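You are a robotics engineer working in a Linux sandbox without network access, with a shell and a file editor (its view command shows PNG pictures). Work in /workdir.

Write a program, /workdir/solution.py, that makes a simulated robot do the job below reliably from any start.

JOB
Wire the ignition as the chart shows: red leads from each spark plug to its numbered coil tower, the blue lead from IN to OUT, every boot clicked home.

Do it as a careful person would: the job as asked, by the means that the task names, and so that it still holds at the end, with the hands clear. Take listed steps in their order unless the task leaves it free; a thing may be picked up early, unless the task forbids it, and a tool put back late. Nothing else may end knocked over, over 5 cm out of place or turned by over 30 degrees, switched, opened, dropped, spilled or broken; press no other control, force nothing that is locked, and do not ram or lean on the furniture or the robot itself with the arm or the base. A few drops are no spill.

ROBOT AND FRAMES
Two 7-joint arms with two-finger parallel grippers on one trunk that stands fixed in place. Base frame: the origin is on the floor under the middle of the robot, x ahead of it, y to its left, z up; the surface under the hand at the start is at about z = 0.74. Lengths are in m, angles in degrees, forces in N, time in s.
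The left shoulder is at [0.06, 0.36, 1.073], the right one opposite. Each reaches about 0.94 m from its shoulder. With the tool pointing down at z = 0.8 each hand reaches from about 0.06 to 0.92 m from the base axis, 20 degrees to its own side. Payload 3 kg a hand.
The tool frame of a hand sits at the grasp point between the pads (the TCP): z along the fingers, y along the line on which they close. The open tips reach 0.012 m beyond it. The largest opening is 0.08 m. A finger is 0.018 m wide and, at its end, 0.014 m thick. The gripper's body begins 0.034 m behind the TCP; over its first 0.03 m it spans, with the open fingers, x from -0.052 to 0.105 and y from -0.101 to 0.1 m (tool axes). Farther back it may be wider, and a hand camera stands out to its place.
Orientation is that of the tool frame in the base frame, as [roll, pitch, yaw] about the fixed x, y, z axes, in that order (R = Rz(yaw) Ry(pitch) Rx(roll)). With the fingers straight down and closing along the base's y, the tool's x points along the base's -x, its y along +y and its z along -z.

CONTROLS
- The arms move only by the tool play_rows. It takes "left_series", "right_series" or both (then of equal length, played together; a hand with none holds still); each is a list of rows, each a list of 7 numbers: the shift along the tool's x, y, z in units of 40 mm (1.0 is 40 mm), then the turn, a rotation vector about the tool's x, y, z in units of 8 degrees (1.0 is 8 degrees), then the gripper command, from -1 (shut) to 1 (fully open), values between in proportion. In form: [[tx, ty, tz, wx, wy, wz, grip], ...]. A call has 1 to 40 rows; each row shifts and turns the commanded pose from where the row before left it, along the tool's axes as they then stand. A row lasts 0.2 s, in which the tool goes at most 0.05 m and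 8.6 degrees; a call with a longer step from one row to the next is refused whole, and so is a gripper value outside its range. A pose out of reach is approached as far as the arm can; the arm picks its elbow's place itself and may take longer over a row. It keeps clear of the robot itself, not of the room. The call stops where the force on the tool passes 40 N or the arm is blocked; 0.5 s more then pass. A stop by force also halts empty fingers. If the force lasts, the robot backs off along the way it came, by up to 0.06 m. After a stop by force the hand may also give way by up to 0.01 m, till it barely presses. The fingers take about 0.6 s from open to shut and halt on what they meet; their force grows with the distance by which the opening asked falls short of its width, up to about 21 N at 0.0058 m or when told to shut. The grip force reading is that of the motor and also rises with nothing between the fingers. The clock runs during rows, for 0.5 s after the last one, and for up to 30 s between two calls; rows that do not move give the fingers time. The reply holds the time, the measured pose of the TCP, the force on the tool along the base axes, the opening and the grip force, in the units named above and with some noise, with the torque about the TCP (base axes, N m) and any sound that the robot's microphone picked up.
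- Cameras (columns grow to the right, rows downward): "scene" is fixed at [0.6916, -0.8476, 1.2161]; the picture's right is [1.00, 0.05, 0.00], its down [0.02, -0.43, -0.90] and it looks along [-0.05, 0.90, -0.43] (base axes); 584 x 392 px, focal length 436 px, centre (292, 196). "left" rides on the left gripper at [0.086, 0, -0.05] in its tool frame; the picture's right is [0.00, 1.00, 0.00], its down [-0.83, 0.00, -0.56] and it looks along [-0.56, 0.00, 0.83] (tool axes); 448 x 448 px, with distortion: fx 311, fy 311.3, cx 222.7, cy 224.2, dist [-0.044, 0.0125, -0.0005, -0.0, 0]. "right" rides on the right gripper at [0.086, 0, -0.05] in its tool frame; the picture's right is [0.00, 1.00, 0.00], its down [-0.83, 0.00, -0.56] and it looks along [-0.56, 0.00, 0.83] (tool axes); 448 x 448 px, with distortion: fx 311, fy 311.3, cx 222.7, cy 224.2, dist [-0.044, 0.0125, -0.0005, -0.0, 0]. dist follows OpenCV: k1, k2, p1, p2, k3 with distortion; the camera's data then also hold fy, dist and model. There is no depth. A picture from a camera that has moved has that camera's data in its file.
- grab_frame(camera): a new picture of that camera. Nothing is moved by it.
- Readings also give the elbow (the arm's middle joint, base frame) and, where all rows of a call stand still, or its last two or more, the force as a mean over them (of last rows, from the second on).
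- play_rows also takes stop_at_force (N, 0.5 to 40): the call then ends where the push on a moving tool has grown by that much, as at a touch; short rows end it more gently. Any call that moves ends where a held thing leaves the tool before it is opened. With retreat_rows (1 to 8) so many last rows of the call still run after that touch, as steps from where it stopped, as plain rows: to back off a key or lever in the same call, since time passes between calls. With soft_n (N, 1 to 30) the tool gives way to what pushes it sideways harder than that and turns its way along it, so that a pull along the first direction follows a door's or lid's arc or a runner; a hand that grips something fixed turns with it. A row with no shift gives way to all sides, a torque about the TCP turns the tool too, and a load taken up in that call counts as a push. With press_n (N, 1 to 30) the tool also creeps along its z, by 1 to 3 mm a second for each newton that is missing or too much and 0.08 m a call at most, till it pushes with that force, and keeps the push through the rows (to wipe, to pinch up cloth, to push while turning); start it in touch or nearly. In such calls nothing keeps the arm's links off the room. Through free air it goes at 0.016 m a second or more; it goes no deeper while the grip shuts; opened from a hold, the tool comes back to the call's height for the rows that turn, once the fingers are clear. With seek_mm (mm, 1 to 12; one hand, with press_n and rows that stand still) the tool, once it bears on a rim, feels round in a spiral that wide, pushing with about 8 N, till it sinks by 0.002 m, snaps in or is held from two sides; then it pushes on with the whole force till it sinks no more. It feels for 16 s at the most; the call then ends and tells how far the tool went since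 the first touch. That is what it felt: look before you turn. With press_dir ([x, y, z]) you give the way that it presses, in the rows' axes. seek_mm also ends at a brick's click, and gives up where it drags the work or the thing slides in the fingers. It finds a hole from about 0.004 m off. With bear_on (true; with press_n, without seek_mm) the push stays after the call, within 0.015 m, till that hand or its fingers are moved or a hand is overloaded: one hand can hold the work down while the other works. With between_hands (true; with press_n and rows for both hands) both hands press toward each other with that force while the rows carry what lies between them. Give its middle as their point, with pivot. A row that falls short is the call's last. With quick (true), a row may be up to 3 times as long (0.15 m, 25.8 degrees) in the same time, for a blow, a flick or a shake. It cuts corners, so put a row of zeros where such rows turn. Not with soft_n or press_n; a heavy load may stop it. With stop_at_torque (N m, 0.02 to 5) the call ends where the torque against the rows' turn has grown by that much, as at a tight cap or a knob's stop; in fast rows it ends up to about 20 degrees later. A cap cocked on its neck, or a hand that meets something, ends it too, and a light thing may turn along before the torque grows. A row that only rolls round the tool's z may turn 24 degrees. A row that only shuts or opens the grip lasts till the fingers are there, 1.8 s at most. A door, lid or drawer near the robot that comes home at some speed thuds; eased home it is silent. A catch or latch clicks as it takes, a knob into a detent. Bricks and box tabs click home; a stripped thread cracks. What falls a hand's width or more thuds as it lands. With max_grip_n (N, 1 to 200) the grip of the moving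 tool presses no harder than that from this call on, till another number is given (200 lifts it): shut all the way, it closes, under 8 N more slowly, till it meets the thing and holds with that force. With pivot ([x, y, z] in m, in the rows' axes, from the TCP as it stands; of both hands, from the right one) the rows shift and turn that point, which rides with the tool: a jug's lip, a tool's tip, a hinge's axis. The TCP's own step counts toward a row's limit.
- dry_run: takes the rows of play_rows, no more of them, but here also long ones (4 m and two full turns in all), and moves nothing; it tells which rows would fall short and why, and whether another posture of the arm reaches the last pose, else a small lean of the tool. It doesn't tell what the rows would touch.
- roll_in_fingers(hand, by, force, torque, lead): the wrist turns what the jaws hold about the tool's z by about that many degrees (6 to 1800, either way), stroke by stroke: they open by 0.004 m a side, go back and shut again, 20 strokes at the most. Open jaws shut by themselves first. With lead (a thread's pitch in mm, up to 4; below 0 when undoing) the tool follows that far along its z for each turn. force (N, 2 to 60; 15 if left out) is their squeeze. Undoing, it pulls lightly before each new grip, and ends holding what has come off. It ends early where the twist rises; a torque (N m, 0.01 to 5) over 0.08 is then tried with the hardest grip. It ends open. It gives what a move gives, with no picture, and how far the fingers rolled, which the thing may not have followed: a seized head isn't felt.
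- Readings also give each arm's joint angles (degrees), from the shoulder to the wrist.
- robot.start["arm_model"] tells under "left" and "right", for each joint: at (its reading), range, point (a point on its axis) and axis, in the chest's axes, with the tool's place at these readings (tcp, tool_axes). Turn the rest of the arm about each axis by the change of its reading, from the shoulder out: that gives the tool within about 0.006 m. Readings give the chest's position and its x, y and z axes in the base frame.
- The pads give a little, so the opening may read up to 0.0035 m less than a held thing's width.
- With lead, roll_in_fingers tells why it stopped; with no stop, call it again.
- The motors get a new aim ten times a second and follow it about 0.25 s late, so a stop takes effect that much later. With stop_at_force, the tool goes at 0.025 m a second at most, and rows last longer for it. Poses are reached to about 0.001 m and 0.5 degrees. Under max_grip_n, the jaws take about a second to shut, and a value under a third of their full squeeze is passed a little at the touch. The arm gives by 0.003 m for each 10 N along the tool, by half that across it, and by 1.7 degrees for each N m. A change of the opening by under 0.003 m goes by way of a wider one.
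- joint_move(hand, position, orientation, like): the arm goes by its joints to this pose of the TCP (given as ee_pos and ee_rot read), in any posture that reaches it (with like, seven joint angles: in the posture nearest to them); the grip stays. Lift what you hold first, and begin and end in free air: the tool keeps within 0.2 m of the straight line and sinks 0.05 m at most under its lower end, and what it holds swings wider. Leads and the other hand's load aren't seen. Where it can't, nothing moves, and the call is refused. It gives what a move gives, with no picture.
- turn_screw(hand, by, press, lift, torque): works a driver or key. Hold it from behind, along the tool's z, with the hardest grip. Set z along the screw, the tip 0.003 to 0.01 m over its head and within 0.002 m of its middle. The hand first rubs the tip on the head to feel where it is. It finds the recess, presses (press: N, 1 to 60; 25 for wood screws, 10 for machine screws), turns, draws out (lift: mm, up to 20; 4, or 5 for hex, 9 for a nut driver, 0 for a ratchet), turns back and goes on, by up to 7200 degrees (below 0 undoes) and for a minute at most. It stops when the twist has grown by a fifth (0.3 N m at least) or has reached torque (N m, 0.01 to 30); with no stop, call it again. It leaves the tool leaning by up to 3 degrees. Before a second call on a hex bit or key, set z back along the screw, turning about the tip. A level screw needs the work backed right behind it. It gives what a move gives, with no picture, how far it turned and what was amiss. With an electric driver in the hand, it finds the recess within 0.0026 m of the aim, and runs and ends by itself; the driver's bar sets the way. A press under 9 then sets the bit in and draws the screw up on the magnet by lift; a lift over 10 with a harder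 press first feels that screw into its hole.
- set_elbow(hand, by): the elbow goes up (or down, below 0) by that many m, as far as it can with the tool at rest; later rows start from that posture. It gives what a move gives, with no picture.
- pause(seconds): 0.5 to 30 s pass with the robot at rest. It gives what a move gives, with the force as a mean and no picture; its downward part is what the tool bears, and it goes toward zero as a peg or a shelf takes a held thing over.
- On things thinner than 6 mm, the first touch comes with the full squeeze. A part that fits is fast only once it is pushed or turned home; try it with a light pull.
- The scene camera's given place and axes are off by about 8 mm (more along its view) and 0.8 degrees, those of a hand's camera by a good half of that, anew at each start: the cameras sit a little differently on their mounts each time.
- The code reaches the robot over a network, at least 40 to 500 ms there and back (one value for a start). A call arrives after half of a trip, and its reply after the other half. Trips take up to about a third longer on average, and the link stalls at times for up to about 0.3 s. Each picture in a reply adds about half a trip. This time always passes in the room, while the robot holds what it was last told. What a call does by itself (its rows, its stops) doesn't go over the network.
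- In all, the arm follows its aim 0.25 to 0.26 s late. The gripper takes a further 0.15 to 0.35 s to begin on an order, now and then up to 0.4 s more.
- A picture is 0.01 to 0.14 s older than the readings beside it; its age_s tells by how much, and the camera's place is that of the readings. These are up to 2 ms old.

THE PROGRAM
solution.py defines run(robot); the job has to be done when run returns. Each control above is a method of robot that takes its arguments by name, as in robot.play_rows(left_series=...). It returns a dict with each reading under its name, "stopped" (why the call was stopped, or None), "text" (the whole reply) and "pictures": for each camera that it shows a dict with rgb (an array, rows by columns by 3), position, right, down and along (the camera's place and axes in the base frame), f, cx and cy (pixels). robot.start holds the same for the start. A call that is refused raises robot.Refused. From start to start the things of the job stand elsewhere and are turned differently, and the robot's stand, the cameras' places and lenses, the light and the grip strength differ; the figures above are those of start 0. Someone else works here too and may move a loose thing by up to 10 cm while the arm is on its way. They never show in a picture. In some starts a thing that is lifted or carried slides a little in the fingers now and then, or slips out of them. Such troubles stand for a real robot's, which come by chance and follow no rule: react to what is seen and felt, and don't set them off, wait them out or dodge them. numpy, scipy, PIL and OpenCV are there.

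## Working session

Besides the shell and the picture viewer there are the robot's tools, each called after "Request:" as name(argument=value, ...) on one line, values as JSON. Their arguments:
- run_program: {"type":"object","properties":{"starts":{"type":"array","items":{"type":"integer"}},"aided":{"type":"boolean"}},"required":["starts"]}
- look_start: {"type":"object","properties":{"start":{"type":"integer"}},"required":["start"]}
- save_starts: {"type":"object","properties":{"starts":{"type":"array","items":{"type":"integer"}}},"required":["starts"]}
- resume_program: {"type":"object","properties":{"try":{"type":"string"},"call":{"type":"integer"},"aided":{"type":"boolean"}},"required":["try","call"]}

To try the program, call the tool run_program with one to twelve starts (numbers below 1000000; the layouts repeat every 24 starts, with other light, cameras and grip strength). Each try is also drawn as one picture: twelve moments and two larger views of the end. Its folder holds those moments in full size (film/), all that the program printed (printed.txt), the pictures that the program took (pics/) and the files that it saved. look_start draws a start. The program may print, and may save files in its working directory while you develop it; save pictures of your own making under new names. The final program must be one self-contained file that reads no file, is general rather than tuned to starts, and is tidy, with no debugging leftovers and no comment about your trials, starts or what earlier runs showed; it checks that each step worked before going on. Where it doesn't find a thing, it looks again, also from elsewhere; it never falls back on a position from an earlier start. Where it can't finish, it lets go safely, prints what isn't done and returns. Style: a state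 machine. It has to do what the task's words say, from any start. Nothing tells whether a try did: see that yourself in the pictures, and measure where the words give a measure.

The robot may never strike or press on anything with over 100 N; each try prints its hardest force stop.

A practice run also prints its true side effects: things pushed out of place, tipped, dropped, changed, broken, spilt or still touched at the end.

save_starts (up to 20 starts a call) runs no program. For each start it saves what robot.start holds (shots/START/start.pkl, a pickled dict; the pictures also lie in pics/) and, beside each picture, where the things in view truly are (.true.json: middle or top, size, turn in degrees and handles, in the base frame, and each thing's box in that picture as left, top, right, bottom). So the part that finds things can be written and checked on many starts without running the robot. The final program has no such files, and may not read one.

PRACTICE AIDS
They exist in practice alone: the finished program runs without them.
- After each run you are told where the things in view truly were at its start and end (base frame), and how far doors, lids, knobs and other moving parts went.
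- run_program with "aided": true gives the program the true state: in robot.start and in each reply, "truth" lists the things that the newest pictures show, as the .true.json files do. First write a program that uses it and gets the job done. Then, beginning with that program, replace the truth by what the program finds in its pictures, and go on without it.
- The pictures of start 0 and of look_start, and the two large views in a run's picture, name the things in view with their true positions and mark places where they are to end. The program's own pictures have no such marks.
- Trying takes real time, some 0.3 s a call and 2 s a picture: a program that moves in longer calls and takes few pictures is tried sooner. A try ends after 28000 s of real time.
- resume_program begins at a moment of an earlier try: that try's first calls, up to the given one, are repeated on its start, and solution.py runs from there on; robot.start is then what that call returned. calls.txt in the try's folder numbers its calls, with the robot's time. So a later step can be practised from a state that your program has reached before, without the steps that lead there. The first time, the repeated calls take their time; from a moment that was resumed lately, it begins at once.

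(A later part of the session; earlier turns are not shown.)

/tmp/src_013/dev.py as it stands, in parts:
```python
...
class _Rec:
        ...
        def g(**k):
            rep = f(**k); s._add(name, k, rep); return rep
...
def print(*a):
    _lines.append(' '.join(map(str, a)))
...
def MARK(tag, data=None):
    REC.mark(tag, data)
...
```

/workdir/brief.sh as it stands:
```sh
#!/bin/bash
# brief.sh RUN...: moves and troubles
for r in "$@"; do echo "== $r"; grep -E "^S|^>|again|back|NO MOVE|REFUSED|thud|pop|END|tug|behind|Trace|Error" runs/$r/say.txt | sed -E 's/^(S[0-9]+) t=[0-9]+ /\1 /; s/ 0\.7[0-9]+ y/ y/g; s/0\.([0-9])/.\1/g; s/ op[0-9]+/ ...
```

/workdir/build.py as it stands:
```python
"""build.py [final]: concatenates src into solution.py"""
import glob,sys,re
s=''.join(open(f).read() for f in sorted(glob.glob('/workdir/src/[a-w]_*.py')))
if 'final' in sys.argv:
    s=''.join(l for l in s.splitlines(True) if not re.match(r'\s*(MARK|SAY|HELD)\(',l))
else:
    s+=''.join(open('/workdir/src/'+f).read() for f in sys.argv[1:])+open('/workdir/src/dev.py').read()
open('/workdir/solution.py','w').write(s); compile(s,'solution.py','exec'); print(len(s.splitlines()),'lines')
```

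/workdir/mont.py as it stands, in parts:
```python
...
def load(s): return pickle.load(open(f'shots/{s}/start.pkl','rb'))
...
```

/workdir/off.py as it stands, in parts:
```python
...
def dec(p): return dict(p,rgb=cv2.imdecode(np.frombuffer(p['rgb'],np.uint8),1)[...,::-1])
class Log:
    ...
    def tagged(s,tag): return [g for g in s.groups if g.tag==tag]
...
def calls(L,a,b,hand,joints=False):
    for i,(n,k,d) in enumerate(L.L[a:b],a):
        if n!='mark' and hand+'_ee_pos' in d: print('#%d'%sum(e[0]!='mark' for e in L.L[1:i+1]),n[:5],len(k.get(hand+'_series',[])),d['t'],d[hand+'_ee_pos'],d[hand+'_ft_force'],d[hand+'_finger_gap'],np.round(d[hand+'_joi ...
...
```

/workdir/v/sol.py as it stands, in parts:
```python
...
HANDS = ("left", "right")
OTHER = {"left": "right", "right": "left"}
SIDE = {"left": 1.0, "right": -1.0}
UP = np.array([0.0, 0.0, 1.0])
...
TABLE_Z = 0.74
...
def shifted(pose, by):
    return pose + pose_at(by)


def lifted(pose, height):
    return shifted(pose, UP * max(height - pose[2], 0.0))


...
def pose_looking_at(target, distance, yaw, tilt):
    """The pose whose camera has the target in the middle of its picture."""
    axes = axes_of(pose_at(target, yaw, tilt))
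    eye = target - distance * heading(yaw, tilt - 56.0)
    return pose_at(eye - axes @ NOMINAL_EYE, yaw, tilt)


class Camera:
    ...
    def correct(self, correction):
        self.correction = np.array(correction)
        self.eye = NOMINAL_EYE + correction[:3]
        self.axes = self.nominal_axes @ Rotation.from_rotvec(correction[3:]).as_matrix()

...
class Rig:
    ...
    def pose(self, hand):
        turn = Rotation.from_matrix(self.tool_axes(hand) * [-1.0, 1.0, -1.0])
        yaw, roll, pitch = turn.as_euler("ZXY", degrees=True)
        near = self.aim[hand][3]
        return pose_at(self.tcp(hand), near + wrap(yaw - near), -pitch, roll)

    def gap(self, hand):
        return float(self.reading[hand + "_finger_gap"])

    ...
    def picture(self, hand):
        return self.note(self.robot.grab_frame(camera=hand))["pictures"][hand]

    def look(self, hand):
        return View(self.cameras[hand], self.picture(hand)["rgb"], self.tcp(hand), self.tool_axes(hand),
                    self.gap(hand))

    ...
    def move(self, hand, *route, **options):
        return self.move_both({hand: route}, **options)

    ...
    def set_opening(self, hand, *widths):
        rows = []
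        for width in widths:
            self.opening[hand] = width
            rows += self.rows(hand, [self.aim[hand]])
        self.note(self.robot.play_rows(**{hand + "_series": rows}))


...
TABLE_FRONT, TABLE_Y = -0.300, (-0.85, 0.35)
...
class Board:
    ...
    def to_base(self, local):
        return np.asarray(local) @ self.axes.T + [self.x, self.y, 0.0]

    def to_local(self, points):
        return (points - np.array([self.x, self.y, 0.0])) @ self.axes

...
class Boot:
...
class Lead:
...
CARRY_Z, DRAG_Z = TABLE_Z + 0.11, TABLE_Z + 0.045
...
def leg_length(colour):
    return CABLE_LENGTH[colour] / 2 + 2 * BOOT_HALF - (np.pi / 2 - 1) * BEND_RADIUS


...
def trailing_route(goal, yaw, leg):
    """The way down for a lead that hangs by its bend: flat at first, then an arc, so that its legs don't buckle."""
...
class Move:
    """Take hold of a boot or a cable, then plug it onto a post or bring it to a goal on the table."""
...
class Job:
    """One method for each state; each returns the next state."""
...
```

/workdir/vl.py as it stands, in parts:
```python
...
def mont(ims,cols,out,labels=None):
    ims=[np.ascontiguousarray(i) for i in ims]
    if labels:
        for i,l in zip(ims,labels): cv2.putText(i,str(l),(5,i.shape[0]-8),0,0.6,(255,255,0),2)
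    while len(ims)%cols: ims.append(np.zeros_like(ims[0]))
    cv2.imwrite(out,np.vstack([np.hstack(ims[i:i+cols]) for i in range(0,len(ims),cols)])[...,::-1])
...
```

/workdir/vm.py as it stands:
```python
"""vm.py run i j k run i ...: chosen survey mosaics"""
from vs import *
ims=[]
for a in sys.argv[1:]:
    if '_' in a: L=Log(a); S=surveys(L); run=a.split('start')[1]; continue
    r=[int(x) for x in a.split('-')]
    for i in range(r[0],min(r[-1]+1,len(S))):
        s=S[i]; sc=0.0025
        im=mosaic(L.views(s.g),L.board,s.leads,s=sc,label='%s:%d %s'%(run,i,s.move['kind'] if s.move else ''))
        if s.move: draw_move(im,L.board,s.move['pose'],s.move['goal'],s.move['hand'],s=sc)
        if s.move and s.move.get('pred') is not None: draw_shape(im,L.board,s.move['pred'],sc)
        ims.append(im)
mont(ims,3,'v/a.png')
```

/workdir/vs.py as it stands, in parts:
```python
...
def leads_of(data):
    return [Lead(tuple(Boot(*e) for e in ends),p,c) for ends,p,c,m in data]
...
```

```bash
cd /workdir && cat vs.py vl.py && python -c "
from off import *
L=Log('013_start11')
idx=[i for i,e in enumerate(L.L) if e[0]!='mark']
calls(L,idx[122],idx[140],'left'); print(); calls(L,idx[122],idx[140],'right')
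"; ./brief.sh 013_start11 013_start8; cat runs/017_start4/say.txt | tail -14; cat runs/017_start6/say.txt | tail -14
```

```text
"""vs.py run first last: survey mosaics with moves"""
from off import *
def leads_of(data):
    return [Lead(tuple(Boot(*e) for e in ends),p,c) for ends,p,c,m in data]
def surveys(L):
    out=[]
    for g in L.groups:
        if g.tag=='survey': out.append(types.SimpleNamespace(g=g,leads=[],move=None))
        elif g.tag=='leads': out[-1].leads=leads_of(g.data)
        elif g.tag=='move' and out[-1].move is None: out[-1].move=g.data
    return out
if __name__=='__main__':
    L=Log(sys.argv[1]); S=surveys(L); ims=[]
    a,b=(int(sys.argv[2]),int(sys.argv[3])) if len(sys.argv)>2 else (0,99)
    sc=0.002 if min(b,len(S))-a>3 else 0.0014
    for i,s in list(enumerate(S))[a:b+1]:
        im=mosaic(L.views(s.g),L.board,s.leads,s=sc,label='%d %s'%(i,s.move['kind'] if s.move else ''))
        if s.move: draw_move(im,L.board,s.move['pose'],s.move['goal'],s.move['hand'],s=sc)
        ims.append(im)
    mont(ims,2,'v/a.png')
import pickle,sys,numpy as np,cv2
def mont(ims,cols,out,labels=None):
    ims=[np.ascontiguousarray(i) for i in ims]
    if labels:
        for i,l in zip(ims,labels): cv2.putText(i,str(l),(5,i.shape[0]-8),0,0.6,(255,255,0),2)
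    while len(ims)%cols: ims.append(np.zeros_like(ims[0]))
    cv2.imwrite(out,np.vstack([np.hstack(ims[i:i+cols]) for i in range(0,len(ims),cols)])[...,::-1])
if __name__=='__main__':
    L=pickle.load(open(sys.argv[1]+'/log.pkl','rb'))
    ims=[];lab=[]
    for tag,r in L:
        if r.get('pictures') and tag!='start' and (len(sys.argv)<3 or any(tag.startswith(a) for a in sys.argv[2:])):
            for c,p in r['pictures'].items():
                im=p['rgb']
                if c=='scene': im=cv2.resize(im,(448,300)); im=np.vstack([im,np.zeros((148,448,3),np.uint8)])
                else: im=im[::-1,::-1]
                ims.append(im);lab.append(tag)
    mont(ims,4,'v/a.png',lab)
#122 joint 0 288.8 [0.7318, 0.27, 0.9099] [-0.7, 0.0, -0.1] 0.0801    
#123 play_ 8 291.2 [0.732, 0.2705, 0.8126] [-0.5, -1.0, -0.3] 0.0202    
#125 play_ 16 295.8 [0.7322, 0.2693, 0.7528] [0.5, 0.1, 0.3] 0.0202    
#126 play_ 2 297.6 [0.7323, 0.2692, 0.7526] [0.1, 0.3, 0.3] 0.0055    
#127 play_ 40 306.4 [0.6423, 0.1926, 1.0275] [-0.4, 0.0, -0.1] 0.0054    
#128 play_ 3 307.8 [0.6424, 0.1928, 1.0273] [-0.4, -0.1, -1.3] 0.0054    
#129 play_ 22 313.1 [0.5656, -0.0941, 0.78] [-0.5, -0.2, 0.1] 0.0054    
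#130 play_ 8 315.5 [0.5659, -0.0943, 0.7542] [-0.3, -0.1, 1.6] 0.0054    
#131 play_ 2 317.1 [0.5658, -0.0945, 0.7546] [-0.3, -0.2, 0.1] 0.0477    
#132 play_ 5 319.0 [0.5656, -0.0939, 0.7847] [-0.5, -0.4, 0.4] 0.0477    
#133 play_ 5 320.8 [0.5656, -0.0949, 0.9098] [0.1, 0.4, 0.6] 0.0477    
#134 joint 0 325.9 [0.5251, 0.016, 0.9949] [-0.2, -0.7, -0.3] 0.0477    
#135 play_ 4 327.5 [0.5255, 0.0159, 0.9953] [0.0, 0.4, 0.1] 0.0797    
#138 play_ 8 331.0 [0.6512, 0.136, 1.0325] [0.4, 1.2, -0.1] 0.0797   thud, thud 

#122 joint 0 288.8 [0.4696, -0.4601, 1.02] [-0.7, -0.7, 0.3] 0.0798    
#123 play_ 0 291.2 [0.4698, -0.4599, 1.02] [0.7, -0.5, 0.8] 0.0798    
#125 play_ 0 295.8 [0.4697, -0.4599, 1.02] [-0.1, 0.2, -0.5] 0.0798    
#126 play_ 0 297.6 [0.4697, -0.4599, 1.02] [-0.6, -0.5, -0.1] 0.0798    
#127 play_ 0 306.4 [0.4698, -0.4599, 1.02] [-0.8, 0.4, -0.2] 0.0798    
#128 play_ 0 307.8 [0.4698, -0.4599, 1.02] [0.4, -0.7, -0.2] 0.0798    
#129 play_ 0 313.1 [0.4697, -0.4599, 1.0201] [-0.3, 0.1, 0.5] 0.0798    
#130 play_ 0 315.5 [0.4697, -0.4599, 1.02] [0.7, -0.7, 0.3] 0.0798    
#131 play_ 0 317.1 [0.4698, -0.4599, 1.02] [-0.3, 0.0, 0.3] 0.0798    
#132 play_ 0 319.0 [0.4698, -0.4599, 1.02] [0.1, -0.1, 0.8] 0.0798    
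#133 play_ 0 320.8 [0.4698, -0.4598, 1.02] [0.5, -0.1, 0.5] 0.0798    
#134 joint 0 325.9 [0.4698, -0.46, 1.02] [0.6, 0.2, 0.6] 0.0798    
#135 play_ 4 327.5 [0.5234, -0.4639, 0.9954] [0.3, 0.5, 0.1] 0.0798    
#138 play_ 8 331.0 [0.6506, -0.3449, 1.0328] [-0.2, 0.6, -0.2] 0.0798   thud, thud 
== 013_start11

S0 #32 r[.99,.92]c15 r[1.02,1.01]c16 r[.92,.86]c17 r[.94,.88]c18 b[.91,.84]c19 > left red carry45 (.690 .076 y23 t0) c.5 -> (.585 .296 y-46 t0) 
S1 #57 r[.94,.94]c16 r[.99,.90]c16 r[.91,.85]c17 r[.96,.92]c18 b[.90,.82]c18 > right red PLUG7 (.639 .021 y84 t13) c.0 
S2 #89 r[P7,1.08]c14 r[.95,.92]c16 r[.91,.87]c17 r[.93,.88]c17 b[.92,.84]c17 > left red PLUG2 (.561 .021 y-85 t-13) c.6 
S3 #120 r[.97,.93]c15 r[.78,.74]c16 r[.93,.87]c17 b[.91,.85]c18 > left red carry75 (.732 .270 y11 t0) c1.4 -> (.564 -.094 y-191 t0)   heard ['thud', 'thud'] 
S4 #146 r[.98,.93]c15 r[.95,.91]c17 b[.90,.71]c17 > left red carry75 (.580 .299 y-53 t0) c1.1 -> (.564 -.094 y-19 t0) 
S5 #171 r[1.00,.93]c15 r[.94,.90]c18 b[.91,.84]c17 > right red PLUG6 (.670 .079 y71 t13) c1.0 
S6 #201 r[P6,1.01]c12 r[.95,.90]c17 b[.92,.85]c18 > left red PLUG1 (.557 .086 y-83 t-13) c.6 
S7 #234 r[.95,.90]c17 b[.91,.00]c27 > right red carry80 (.656 -.249 y-9 t0) c1.6 -> (.575 -.064 y166 t0) 
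S8 #259 r[.98,.92]c15 b[.89,.83]c19 > right red PLUG4 (.644 .121 y83 t13) c.9 
S9 #289 r[P4,.99]c14 b[.85,.00]c28 > left red PLUG0 (.556 .135 y-85 t-13) c.6 
S10 #319 b[.89,.81]c18 NO MOVE 
S11 #331 b[.91,.91]c18 > right blue carry80 (.760 -.405 y4 t0) c.6 -> (.594 -.329 y-11 t0) 
S12 #356 b[1.01,.94]c12 NO MOVE 
S13 #368 b[1.00,.97]c11 > right blue PLUG9 (.657 -.200 y79 t13) c.0 
S14 #399 b[P9,1.00]c12 > right blue PLUG8 (.599 -.154 y97 t13) c.1 
S15 #429 b[P8,P9]c11 NO MOVE 
S16 #441 b[P8,P9]c12 NO MOVE 
S17 #453 b[P8,P9]c11 NO MOVE 
S18 #465 b[P8,P9]c11 NO MOVE 
S19 #477 b[P8,P9]c11 NO MOVE END filled [0, 1, 2, 4, 6, 7, 8, 9] clicked [0, 1, 2, 4, 6, 7, 8, 9] moves 13 
== 013_start8

S0 #32 r[.99,.97]c11 r[.99,.97]c12 r[1.00,.98]c17 r[1.00,.96]c18 b[.97,.94]c14 > right red carry45 (.627 -.175 y-8 t0) c3.4 -> (.604 -.554 y-36 t0) 
S1 #57 r[.98,.97]c15 r[.99,.97]c15 r[.99,.98]c18 r[.90,.90]c19 b[.97,.94]c14 > right red drag (.650 -.140 y56 t0) c2.3 -> (.650 -.080 y56 t0) 
S2 #82 r[.99,.98]c11 r[.98,.95]c11 r[1.00,.87]c17 r[.95,.91]c20 b[.95,.92]c18 > right red carry-80 (.698 -.072 y-29 t0) c.2 -> (.585 .136 y6 t0) 
S3 #107 r[.99,.98]c11 r[.98,.97]c11 r[.95,.90]c16 r[.90,.89]c19 b[.99,.91]c13 > left red PLUG2 (.671 -.046 y-74 t13) c.0 
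S4 #138 r[.94,.88]c11 r[.98,.96]c11 r[P2,.98]c12 r[.92,.90]c20 b[.99,.93]c13 > right red PLUG7 (.583 -.059 y92 t-13) c.6 
S5 #170 r[.99,.96]c11 r[.98,.97]c11 r[.91,.90]c20 b[.98,.92]c14 > left red carry45 (.655 .174 y12 t0) c3.9 -> (.585 .346 y-45 t0) 
S6 #195 r[.97,.93]c14 r[1.01,.96]c15 r[.90,.89]c20 b[.99,.92]c13 > left red carry75 (.582 .344 y-49 t0) c1.3 -> (.565 -.044 y-16 t0) 
S7 #220 r[.99,.92]c14 r[1.00,.96]c16 r[.92,.90]c20 b[1.00,.96]c13 > right red PLUG6 (.669 .128 y81 t13) c3.5 right hand, red lead: something is in the fingers' way; looking again 
S8 #240 r[.98,.91]c14 r[.99,.95]c16 r[.94,.91]c20 b[.99,.93]c13 > right red PLUG6 (.669 .127 y82 t13) c4.5 
S9 #273 r[P6,1.00]c14 r[1.01,.95]c16 r[.90,.89]c19 b[.99,.94]c13 > left red PLUG1 (.578 .146 y-84 t-13) c.6 
S10 #301 r[.86,.79]c16 r[.91,.90]c19 b[.98,.92]c14 > left red carry75 (.690 .367 y13 t0) c.9 -> (.565 .006 y-193 t0) 
S11 #327 r[.95,.92]c16 r[.90,.90]c19 b[.98,.95]c13 > right red PLUG4 (.649 .192 y77 t23) c1.0 
S12 #360 r[P4,.97]c12 r[.95,.90]c20 b[.98,.92]c13 > left red PLUG0 (.576 .203 y90 t8) c.6 
S13 #391 r[.94,.91]c20 b[.99,.93]c13 > right red carry-75 (.608 -.558 y-9 t0) c1.7 -> (.565 .056 y211 t0) 
S14 #417 r[.96,.90]c18 b[1.00,.94]c13 > right red carry-80 (.543 .050 y68 t0) c.9 -> (.575 .076 y43 t0) 
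S15 #442 r[.90,.89]c17 b[.99,.95]c13 > right red carry-75 (.571 .077 y36 t0) c1.0 -> (.565 .036 y44 t0) 
S16 #467 r[.96,.86]c17 b[1.00,.95]c13 > right red carry-75 (.561 .034 y44 t0) c1.1 -> (.565 .056 y50 t0) 
S17 #492 r[.94,.77]c17 b[.99,.93]c13 > right red carry-80 (.565 .058 y43 t0) c1.5 -> (.585 .036 y45 t0) 
S18 #517 r[.98,.96]c15 b[1.00,.96]c13 > left red carry-80 (.590 .041 y30 t0) c1.7 -> (.565 .096 y39 t0) 
S19 #542 r[.77,.00]c29 b[.99,.93]c13 > left red drag (.544 .104 y-36 t0) c1.7 -> (.657 .218 y-36 t0)   heard ['thud'] 
S20 #567 b[.98,.92]c14 NO MOVE 
S21 #579 b[1.00,.95]c14 > right blue carry80 (.670 -.312 y-31 t0) c.4 -> (.594 -.279 y-16 t0) 
S22 #604 b[1.03,.95]c12 NO MOVE 
S23 #616 b[1.02,.98]c11 > right blue PLUG9 (.663 -.152 y78 t13) c.0 
S24 #646 b[P9,1.00]c12 > right blue PLUG8 (.595 -.105 y99 t13) c.0 
S25 #677 b[P8,P9]c12 NO MOVE 
S26 #689 b[P8,P9]c12 NO MOVE 
S27 #701 b[P8,P9]c11 NO MOVE 
S28 #713 b[P8,P9]c12 NO MOVE 
S29 #725 b[P8,P9]c10 NO MOVE END filled [0, 1, 2, 4, 6, 7, 8, 9] clicked [0, 1, 2, 4, 6, 7, 8, 9] moves 23 
  hover [-0. -0.  0.] 0 True None
RES 200 -90 swing [3, -12, 26] gap 0.0052 [192, -65] [195, 57]
RES 200 90 swing [-12, 19, -10] gap 0.0053 [195, -57] [196, 55]
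RES 6 -90 swing [243, 243, 243] gap 0.006 [195, -54] [193, 52]
RES 6 90 swing [-40, -41, -47] gap 0.0062 [198, -45] [198, 46]
RES 3 -90 swing [243, 243, 243] gap 0.0065 [201, -41] [198, 50]
RES 3 90 swing [-38, -38, -47] gap 0.0067 [198, -43] [193, 43]
RES 200 -90 swing [244, 244, 244] gap 0.0056 [200, -58] [190, 69]
RES 200 90 swing [-65, -78, -70] gap 0.0055 [199, -55] [183, 81]
RES 6 -90 swing [242, 242, 242] gap 0.0069 [201, -42] [186, 60]
RES 6 90 swing [-56, -60, -62] gap 0.0062 [205, -43] [186, 64]
RES 3 -90 swing [242, 242, 242] gap 0.0064 [204, -31] [181, 73]
RES 3 90 swing [-4, 14, 18] gap 0.0066 [205, -31] [175, 83]
ok
  hover [ 0.1 -0.2  0. ] 0 True None
RES 200 -90 swing [-37, 20, -14] gap 0.0054 [194, -54] [190, 76]
RES 200 90 swing [34, -42, 21] gap 0.0054 [192, -62] [194, 66]
RES 6 -90 swing [-17, 26, -19] gap 0.0063 [194, -46] [196, 49]
RES 6 90 swing [-25, 34, -26] gap 0.0064 [194, -44] [199, 48]
RES 3 -90 swing [-28, 29, -16] gap 0.0062 [193, -48] [200, 41]
RES 3 90 swing [-21, 27, -11] gap 0.006 [193, -44] [199, 50]
RES 200 -90 swing [-15, -4, 11] gap 0.0054 [192, -59] [199, 51]
RES 200 90 swing [-35, 13, -8] gap 0.0052 [190, -62] [199, 54]
RES 6 -90 swing [-28, 30, -19] gap 0.0063 [193, -51] [202, 44]
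RES 6 90 swing [-26, 30, -16] gap 0.0063 [192, -52] [202, 46]
RES 3 -90 swing [-25, 30, -23] gap 0.0065 [191, -54] [202, 42]
RES 3 90 swing [-23, 23, -4] gap 0.0062 [191, -55] [203, 43]
ok
```

```bash
cd /workdir && python -c "
from off import *
for r in ('017_start4','017_start6'):
    L=Log(r)
    for i,(n,k,d) in enumerate(L.L):
        if n!='mark' and d.get('stopped') and 'grown' not in d['stopped'] and 'touch' not in d['stopped']:
            print(r); calls(L,i-3,i+2,'right',True); break
"; python vm.py 013_start8 13-20 013_start11 3
```

```text
017_start4
#93 play_ 6 217.4 [0.6196, -0.1242, 0.9536] [-0.1, -0.6, 0.1] 0.0304 [ 36.  18. -14. 113.   6.  49.  16.]   
#95 play_ 6 219.8 [0.6176, -0.1234, 0.7814] [-0.5, -0.5, 0.9] 0.0304 [ 34.  37. -10. 113.  13.  31.  12.]   
#96 play_ 10 222.6 [0.6184, -0.1224, 0.7523] [-0.2, -0.5, 0.2] 0.0211 [ 33.  41. -10. 112.  13.  29.  12.] stopped in row 10 (right hand): the force on the tool changed by as mu  
#97 play_ 3 225.9 [0.6184, -0.1223, 0.7523] [0.5, -0.5, 0.4] 0.0065 [ 33.  41. -10. 112.  13.  29.  12.]   
017_start6
#153 play_ 6 353.6 [0.6185, -0.1741, 0.9532] [-0.3, -0.9, -0.4] 0.0305 [ 60.  21. -44. 116.  19.  50.  11.]   
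#155 play_ 6 355.9 [0.6177, -0.1742, 0.7827] [-0.6, -0.1, 0.5] 0.0305 [ 50.  40. -31. 115.  36.  35.   1.]   
#156 play_ 10 358.9 [0.6178, -0.1734, 0.7522] [-0.5, -1.0, 0.2] 0.0204 [ 48.  44. -28. 114.  38.  32.  -1.] stopped in row 10 (right hand): the force on the tool changed by as mu  
#157 play_ 3 361.2 [0.6178, -0.1733, 0.7522] [0.3, -0.2, 0.1] 0.0065 [ 48.  44. -28. 114.  38.  32.  -1.]   
```

```bash
cd /workdir && python -c "
from off import *
for r in ('017_start4','017_start6'):
    L=Log(r)
    for i,(n,k,d) in enumerate(L.L):
        if n!='mark' and d.get('stopped') and 'changed by as' not in d['stopped']:
            print(r,d['stopped']); calls(L,i-3,i+2,'right',True)
"
```

```text
017_start4 stopped in row 1 (right hand): the force on the tool passed its limit at 40 N (the readings are from after the stop); the commanded pose is now the measured one
#168 play_ 6 406.6 [0.622, 0.1346, 0.7829] [-1.0, 0.6, 0.2] 0.0296 [  35.   58.    9.   71.  -10.   51. -137.]   
#169 play_ 10 410.0 [0.6201, 0.136, 0.7522] [0.4, 1.2, 2.3] 0.0241 [  36.   62.    7.   69.   -8.   49. -138.]   
#170 play_ 3 411.3 [0.6204, 0.1354, 0.7524] [-0.6, 0.5, -0.2] 0.0189 [  36.   62.    7.   70.   -8.   49. -138.] stopped in row 1 (right hand): the force on the tool passed its limit   ['stops so far: 1, the hardest at 40 N']
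#171 play_ 40 418.1 [0.6198, 0.1513, 1.0254] [0.4, 0.1, -1.2] 0.006 [ 41.  63.   2.  25.   2. 100. -61.]   ['right hand out of reach, approached as far as the arm can: row 26 (row 26: the arm is stretched; short by 0.003 m and 4.0 degrees)', 'stops so far: 1, the hardest at 40 N']
017_start6 stopped in row 1 (right hand): the force on the tool passed its limit at 40 N (the readings are from after the stop); the commanded pose is now the measured one
#200 play_ 6 468.0 [0.6203, 0.0855, 0.7825] [0.1, -0.1, -0.3] 0.0305 [  51.   53.  -15.   83.   17.   46. -145.]   
#201 play_ 10 470.8 [0.6195, 0.086, 0.7523] [0.2, -0.1, 2.2] 0.0203 [  50.   57.  -14.   81.   17.   44. -145.]   
#202 play_ 3 472.5 [0.6191, 0.0856, 0.7523] [-0.8, -0.3, -0.7] 0.0094 [  50.   56.  -14.   82.   17.   44. -145.] stopped in row 1 (right hand): the force on the tool passed its limit   ['stops so far: 1, the hardest at 40 N']
#203 play_ 40 481.7 [0.6196, 0.1219, 1.0269] [0.5, 0.1, -1.2] 0.0061 [ 67.  35. -38.  86.  43.  59.  20.]   ['stops so far: 1, the hardest at 40 N']
```

View /workdir/v/a.png

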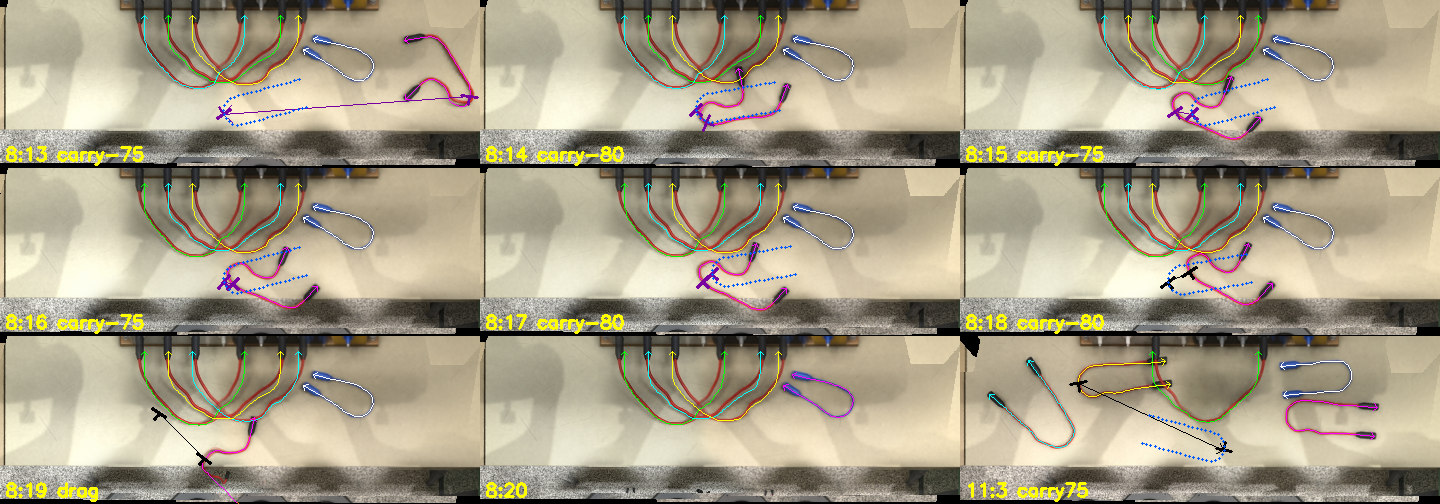

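```bash
cd /workdir
cat > mkres.py <<'E'
"""mkres.py RUN CALL: src/x_state.py with resumed(robot)"""
from vs import *
L=Log(sys.argv[1]); call=int(sys.argv[2]); c=L.tagged('calibrated')[0].data
G=[g for g in L.groups if g.call<=call]
m=([g.data for g in G if g.tag=='move' and g.data] or [None])[-1]
leads=leads_of(([g.data for g in G if g.tag=='leads'] or [[]])[-1])
filled=sorted({e.post for l in leads for e in l.ends}-{None})
s='''
def resumed(robot):
    job = Job(robot); rig = job.rig
    job.board = Board(%r, %r, %r, %r)
    for h, c in %r.items(): rig.cameras[h].correct(np.array(c))
    job.filled, job.clicked = set(%r), set(%r)
    for h in HANDS: rig.opening[h] = 0.0 if rig.gap(h) < 0.019 else rig.gap(h) if rig.gap(h) < 0.078 else 0.08
'''%(*map(float,c['board'][:3]),tuple(c['board'][3]),{h:c[h].tolist() for h in HANDS},filled,filled)
if m:
    l=min(leads,key=lambda l:cKDTree(l.points).query(m['pose'][:3])[0])
    s+='''    lead = Lead(tuple(Boot(c, np.array(p), np.array(a), s, k) for c, p, a, s, k in %r), np.array(%r), 15.0)
    job.move = m = Move(%r, np.array(%r), 0.02, 0.0, lead, goal=np.array(%r))
    rig.aim[m.hand] = m.goal; rig.aim[m.hand] = rig.pose(m.hand)
    m.route = %s
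'''%([(e.colour,e.middle.tolist(),e.axis.tolist(),float(e.score),e.post) for e in l.ends],np.round(l.path,4).tolist(),m['hand'],m['pose'].tolist(),m['goal'].tolist(),
    'trailing_route(m.goal, %s, leg_length(lead.colour))'%m['kind'][5:] if 'carry' in m['kind'] else '[lifted(m.goal, DRAG_Z)]')
open('src/x_state.py','w').write(s+'    return job\n')
E
cat > src/x_edge.py <<'E'

def run(robot):
    job = resumed(robot); rig, m, board = job.rig, job.move, job.board; h = m.hand; o = OTHER[h]
    MARK('pics')
    y = board.to_local(m.goal[:3])[1]
    edge = board.to_base([TABLE_FRONT, y, TABLE_Z])
    watch = pose_looking_at(edge, 0.44, board.yaw + 70 * SIDE[h], 4)
    rig.move(o, watch, rest=2); rig.look(o); rig.look(h); rig.picture('scene')
    here = rig.aim[h]
    rig.set_opening(h, 0.010); rig.look(o); rig.look(h)
    rig.set_opening(h, 0.048); rig.look(o); rig.look(h)
    rig.move(h, shifted(here, 0.06 * UP), step=0.012, rest=2); rig.look(o); rig.look(h)
    print('ok')
E
python mkres.py 013_start11 130 && python build.py x_state.py x_edge.py; python -c "
from off import *
L=Log('013_start8')
idx=[i for i,e in enumerate(L.L) if e[0]!='mark']
calls(L,idx[546],idx[560],'left')"
```

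```text
1608 lines
#547 play_ 16 1387.5 [0.5435, 0.1038, 0.7608] [0.1, 0.1, -0.4] 0.0195    
#548 play_ 2 1389.6 [0.5434, 0.1037, 0.7607] [-0.7, -0.9, 0.5] 0.0055    
#549 play_ 10 1392.5 [0.6576, 0.2171, 0.7854] [-1.7, -0.7, 0.1] 0.0055    
#550 play_ 1 1393.6 [0.6575, 0.2166, 0.7796] [-0.4, -0.8, -0.3] 0.0055    
#551 play_ 8 1396.1 [0.6571, 0.2173, 0.7547] [-0.4, -0.4, 1.1] 0.0055    
#552 play_ 2 1398.4 [0.657, 0.2173, 0.7547] [0.1, 0.7, 0.7] 0.048    
#553 play_ 5 1400.3 [0.657, 0.2169, 0.7842] [0.0, -1.1, -0.6] 0.048    
#554 play_ 5 1402.2 [0.6568, 0.2165, 0.9089] [-2.8, -0.2, -4.9] 0.0485    
#555 joint 0 1404.7 [0.5249, 0.0656, 0.995] [-0.6, 0.8, -0.6] 0.0481    
#556 play_ 4 1406.5 [0.5254, 0.066, 0.9949] [-0.3, -0.3, 1.0] 0.0798   thud 
#559 play_ 8 1410.2 [0.6509, 0.186, 1.0327] [-0.2, -0.6, -0.2] 0.0798    
```

Request:
resume_program(try="013_start11", call=130, aided=true)

```text
start 11: the program ran to its end; ended at 330 s after 15 calls; force stops 0; side effects: ig lead4 is still touched; picture: runs/018_start11/film.png
truly, at the start (base frame, m): red lead middle [0.654, 0.151, 0.744]; black lead boot middle [0.573, 0.247, 0.749], turned 23.0 degrees; black lead boot middle [0.639, 0.275, 0.749], turned 23.0 degrees; red lead middle [0.592, -0.092, 0.744]; black lead boot middle [0.561, 0.028, 0.749], turned -2.0 degrees; black lead boot middle [0.633, 0.025, 0.749], turned -2.0 degrees; red lead middle [0.649, -0.33, 0.744]; black lead boot middle [0.603, -0.446, 0.749], turned 175.0 degrees; black lead boot middle [0.675, -0.452, 0.749], turned 175.0 degrees; red lead middle [0.743, 0.192, 0.744]; black lead boot middle [0.726, 0.071, 0.749], turned -171.0 degrees; black lead boot middle [0.786, 0.076, 0.749], turned -176.0 degrees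; blue lead middle [0.751, -0.355, 0.744]; blue lead boot middle [0.705, -0.266, 0.749], turned 6.0 degrees; blue lead boot middle [0.777, -0.258, 0.749], turned 6.0 degrees
truly, at the end (base frame, m): red lead middle [0.641, 0.349, 0.744]; black lead boot middle [0.689, 0.474, 0.749], turned -42.0 degrees; black lead boot middle [0.771, 0.381, 0.749], turned -55.0 degrees; red lead middle [0.69, -0.047, 0.777]; black lead boot middle [0.788, 0.086, 0.795], turned -90.0 degrees; black lead boot middle [0.788, -0.179, 0.795], turned -90.0 degrees; red lead middle [0.649, -0.33, 0.744]; black lead boot middle [0.603, -0.446, 0.749], turned 175.0 degrees; black lead boot middle [0.675, -0.452, 0.749], turned 175.0 degrees; red lead middle [0.564, -0.057, 0.754]; black lead boot middle [0.661, 0.056, 0.755], turned 0.0 degrees; black lead boot middle [0.529, -0.054, 0.595], turned 19.0 degrees; blue lead middle [0.751, -0.355, 0.744]; blue lead boot middle [0.705, -0.266, 0.749], turned 6.0 degrees; blue lead boot middle [0.777, -0.258, 0.749], turned 6.0 degrees
ok real 23 cpu 0
```

```bash
cd /workdir && cat > vp.py <<'E'
"""vp.py RUN TAG [cols] [scale]: the pictures under the marks with this tag"""
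from off import *
L=pickle.load(open('runs/%s/log.pkl'%sys.argv[1],'rb')); ims=[]; lab=[]; on=False; n=-1
sc=float(sys.argv[4]) if len(sys.argv)>4 else 0.6
for name,k,d in L:
    if name=='mark': on=k in sys.argv[2].split(','); continue
    n+=1
    if on:
        for c,p in d['pictures'].items():
            im=dec(p)['rgb']
            if c=='scene': im=np.vstack([cv2.resize(im,(448,300)),np.zeros((148,448,3),np.uint8)])
            ims.append(cv2.resize(im,None,fx=sc,fy=sc,interpolation=cv2.INTER_AREA)); lab.append('#%d %s'%(n,c[0]))
mont(ims,int(sys.argv[3]) if len(sys.argv)>3 else 5,'v/a.png',lab)
E
python vp.py 018_start11 pics 5 0.65
```

```text
(no output)
```

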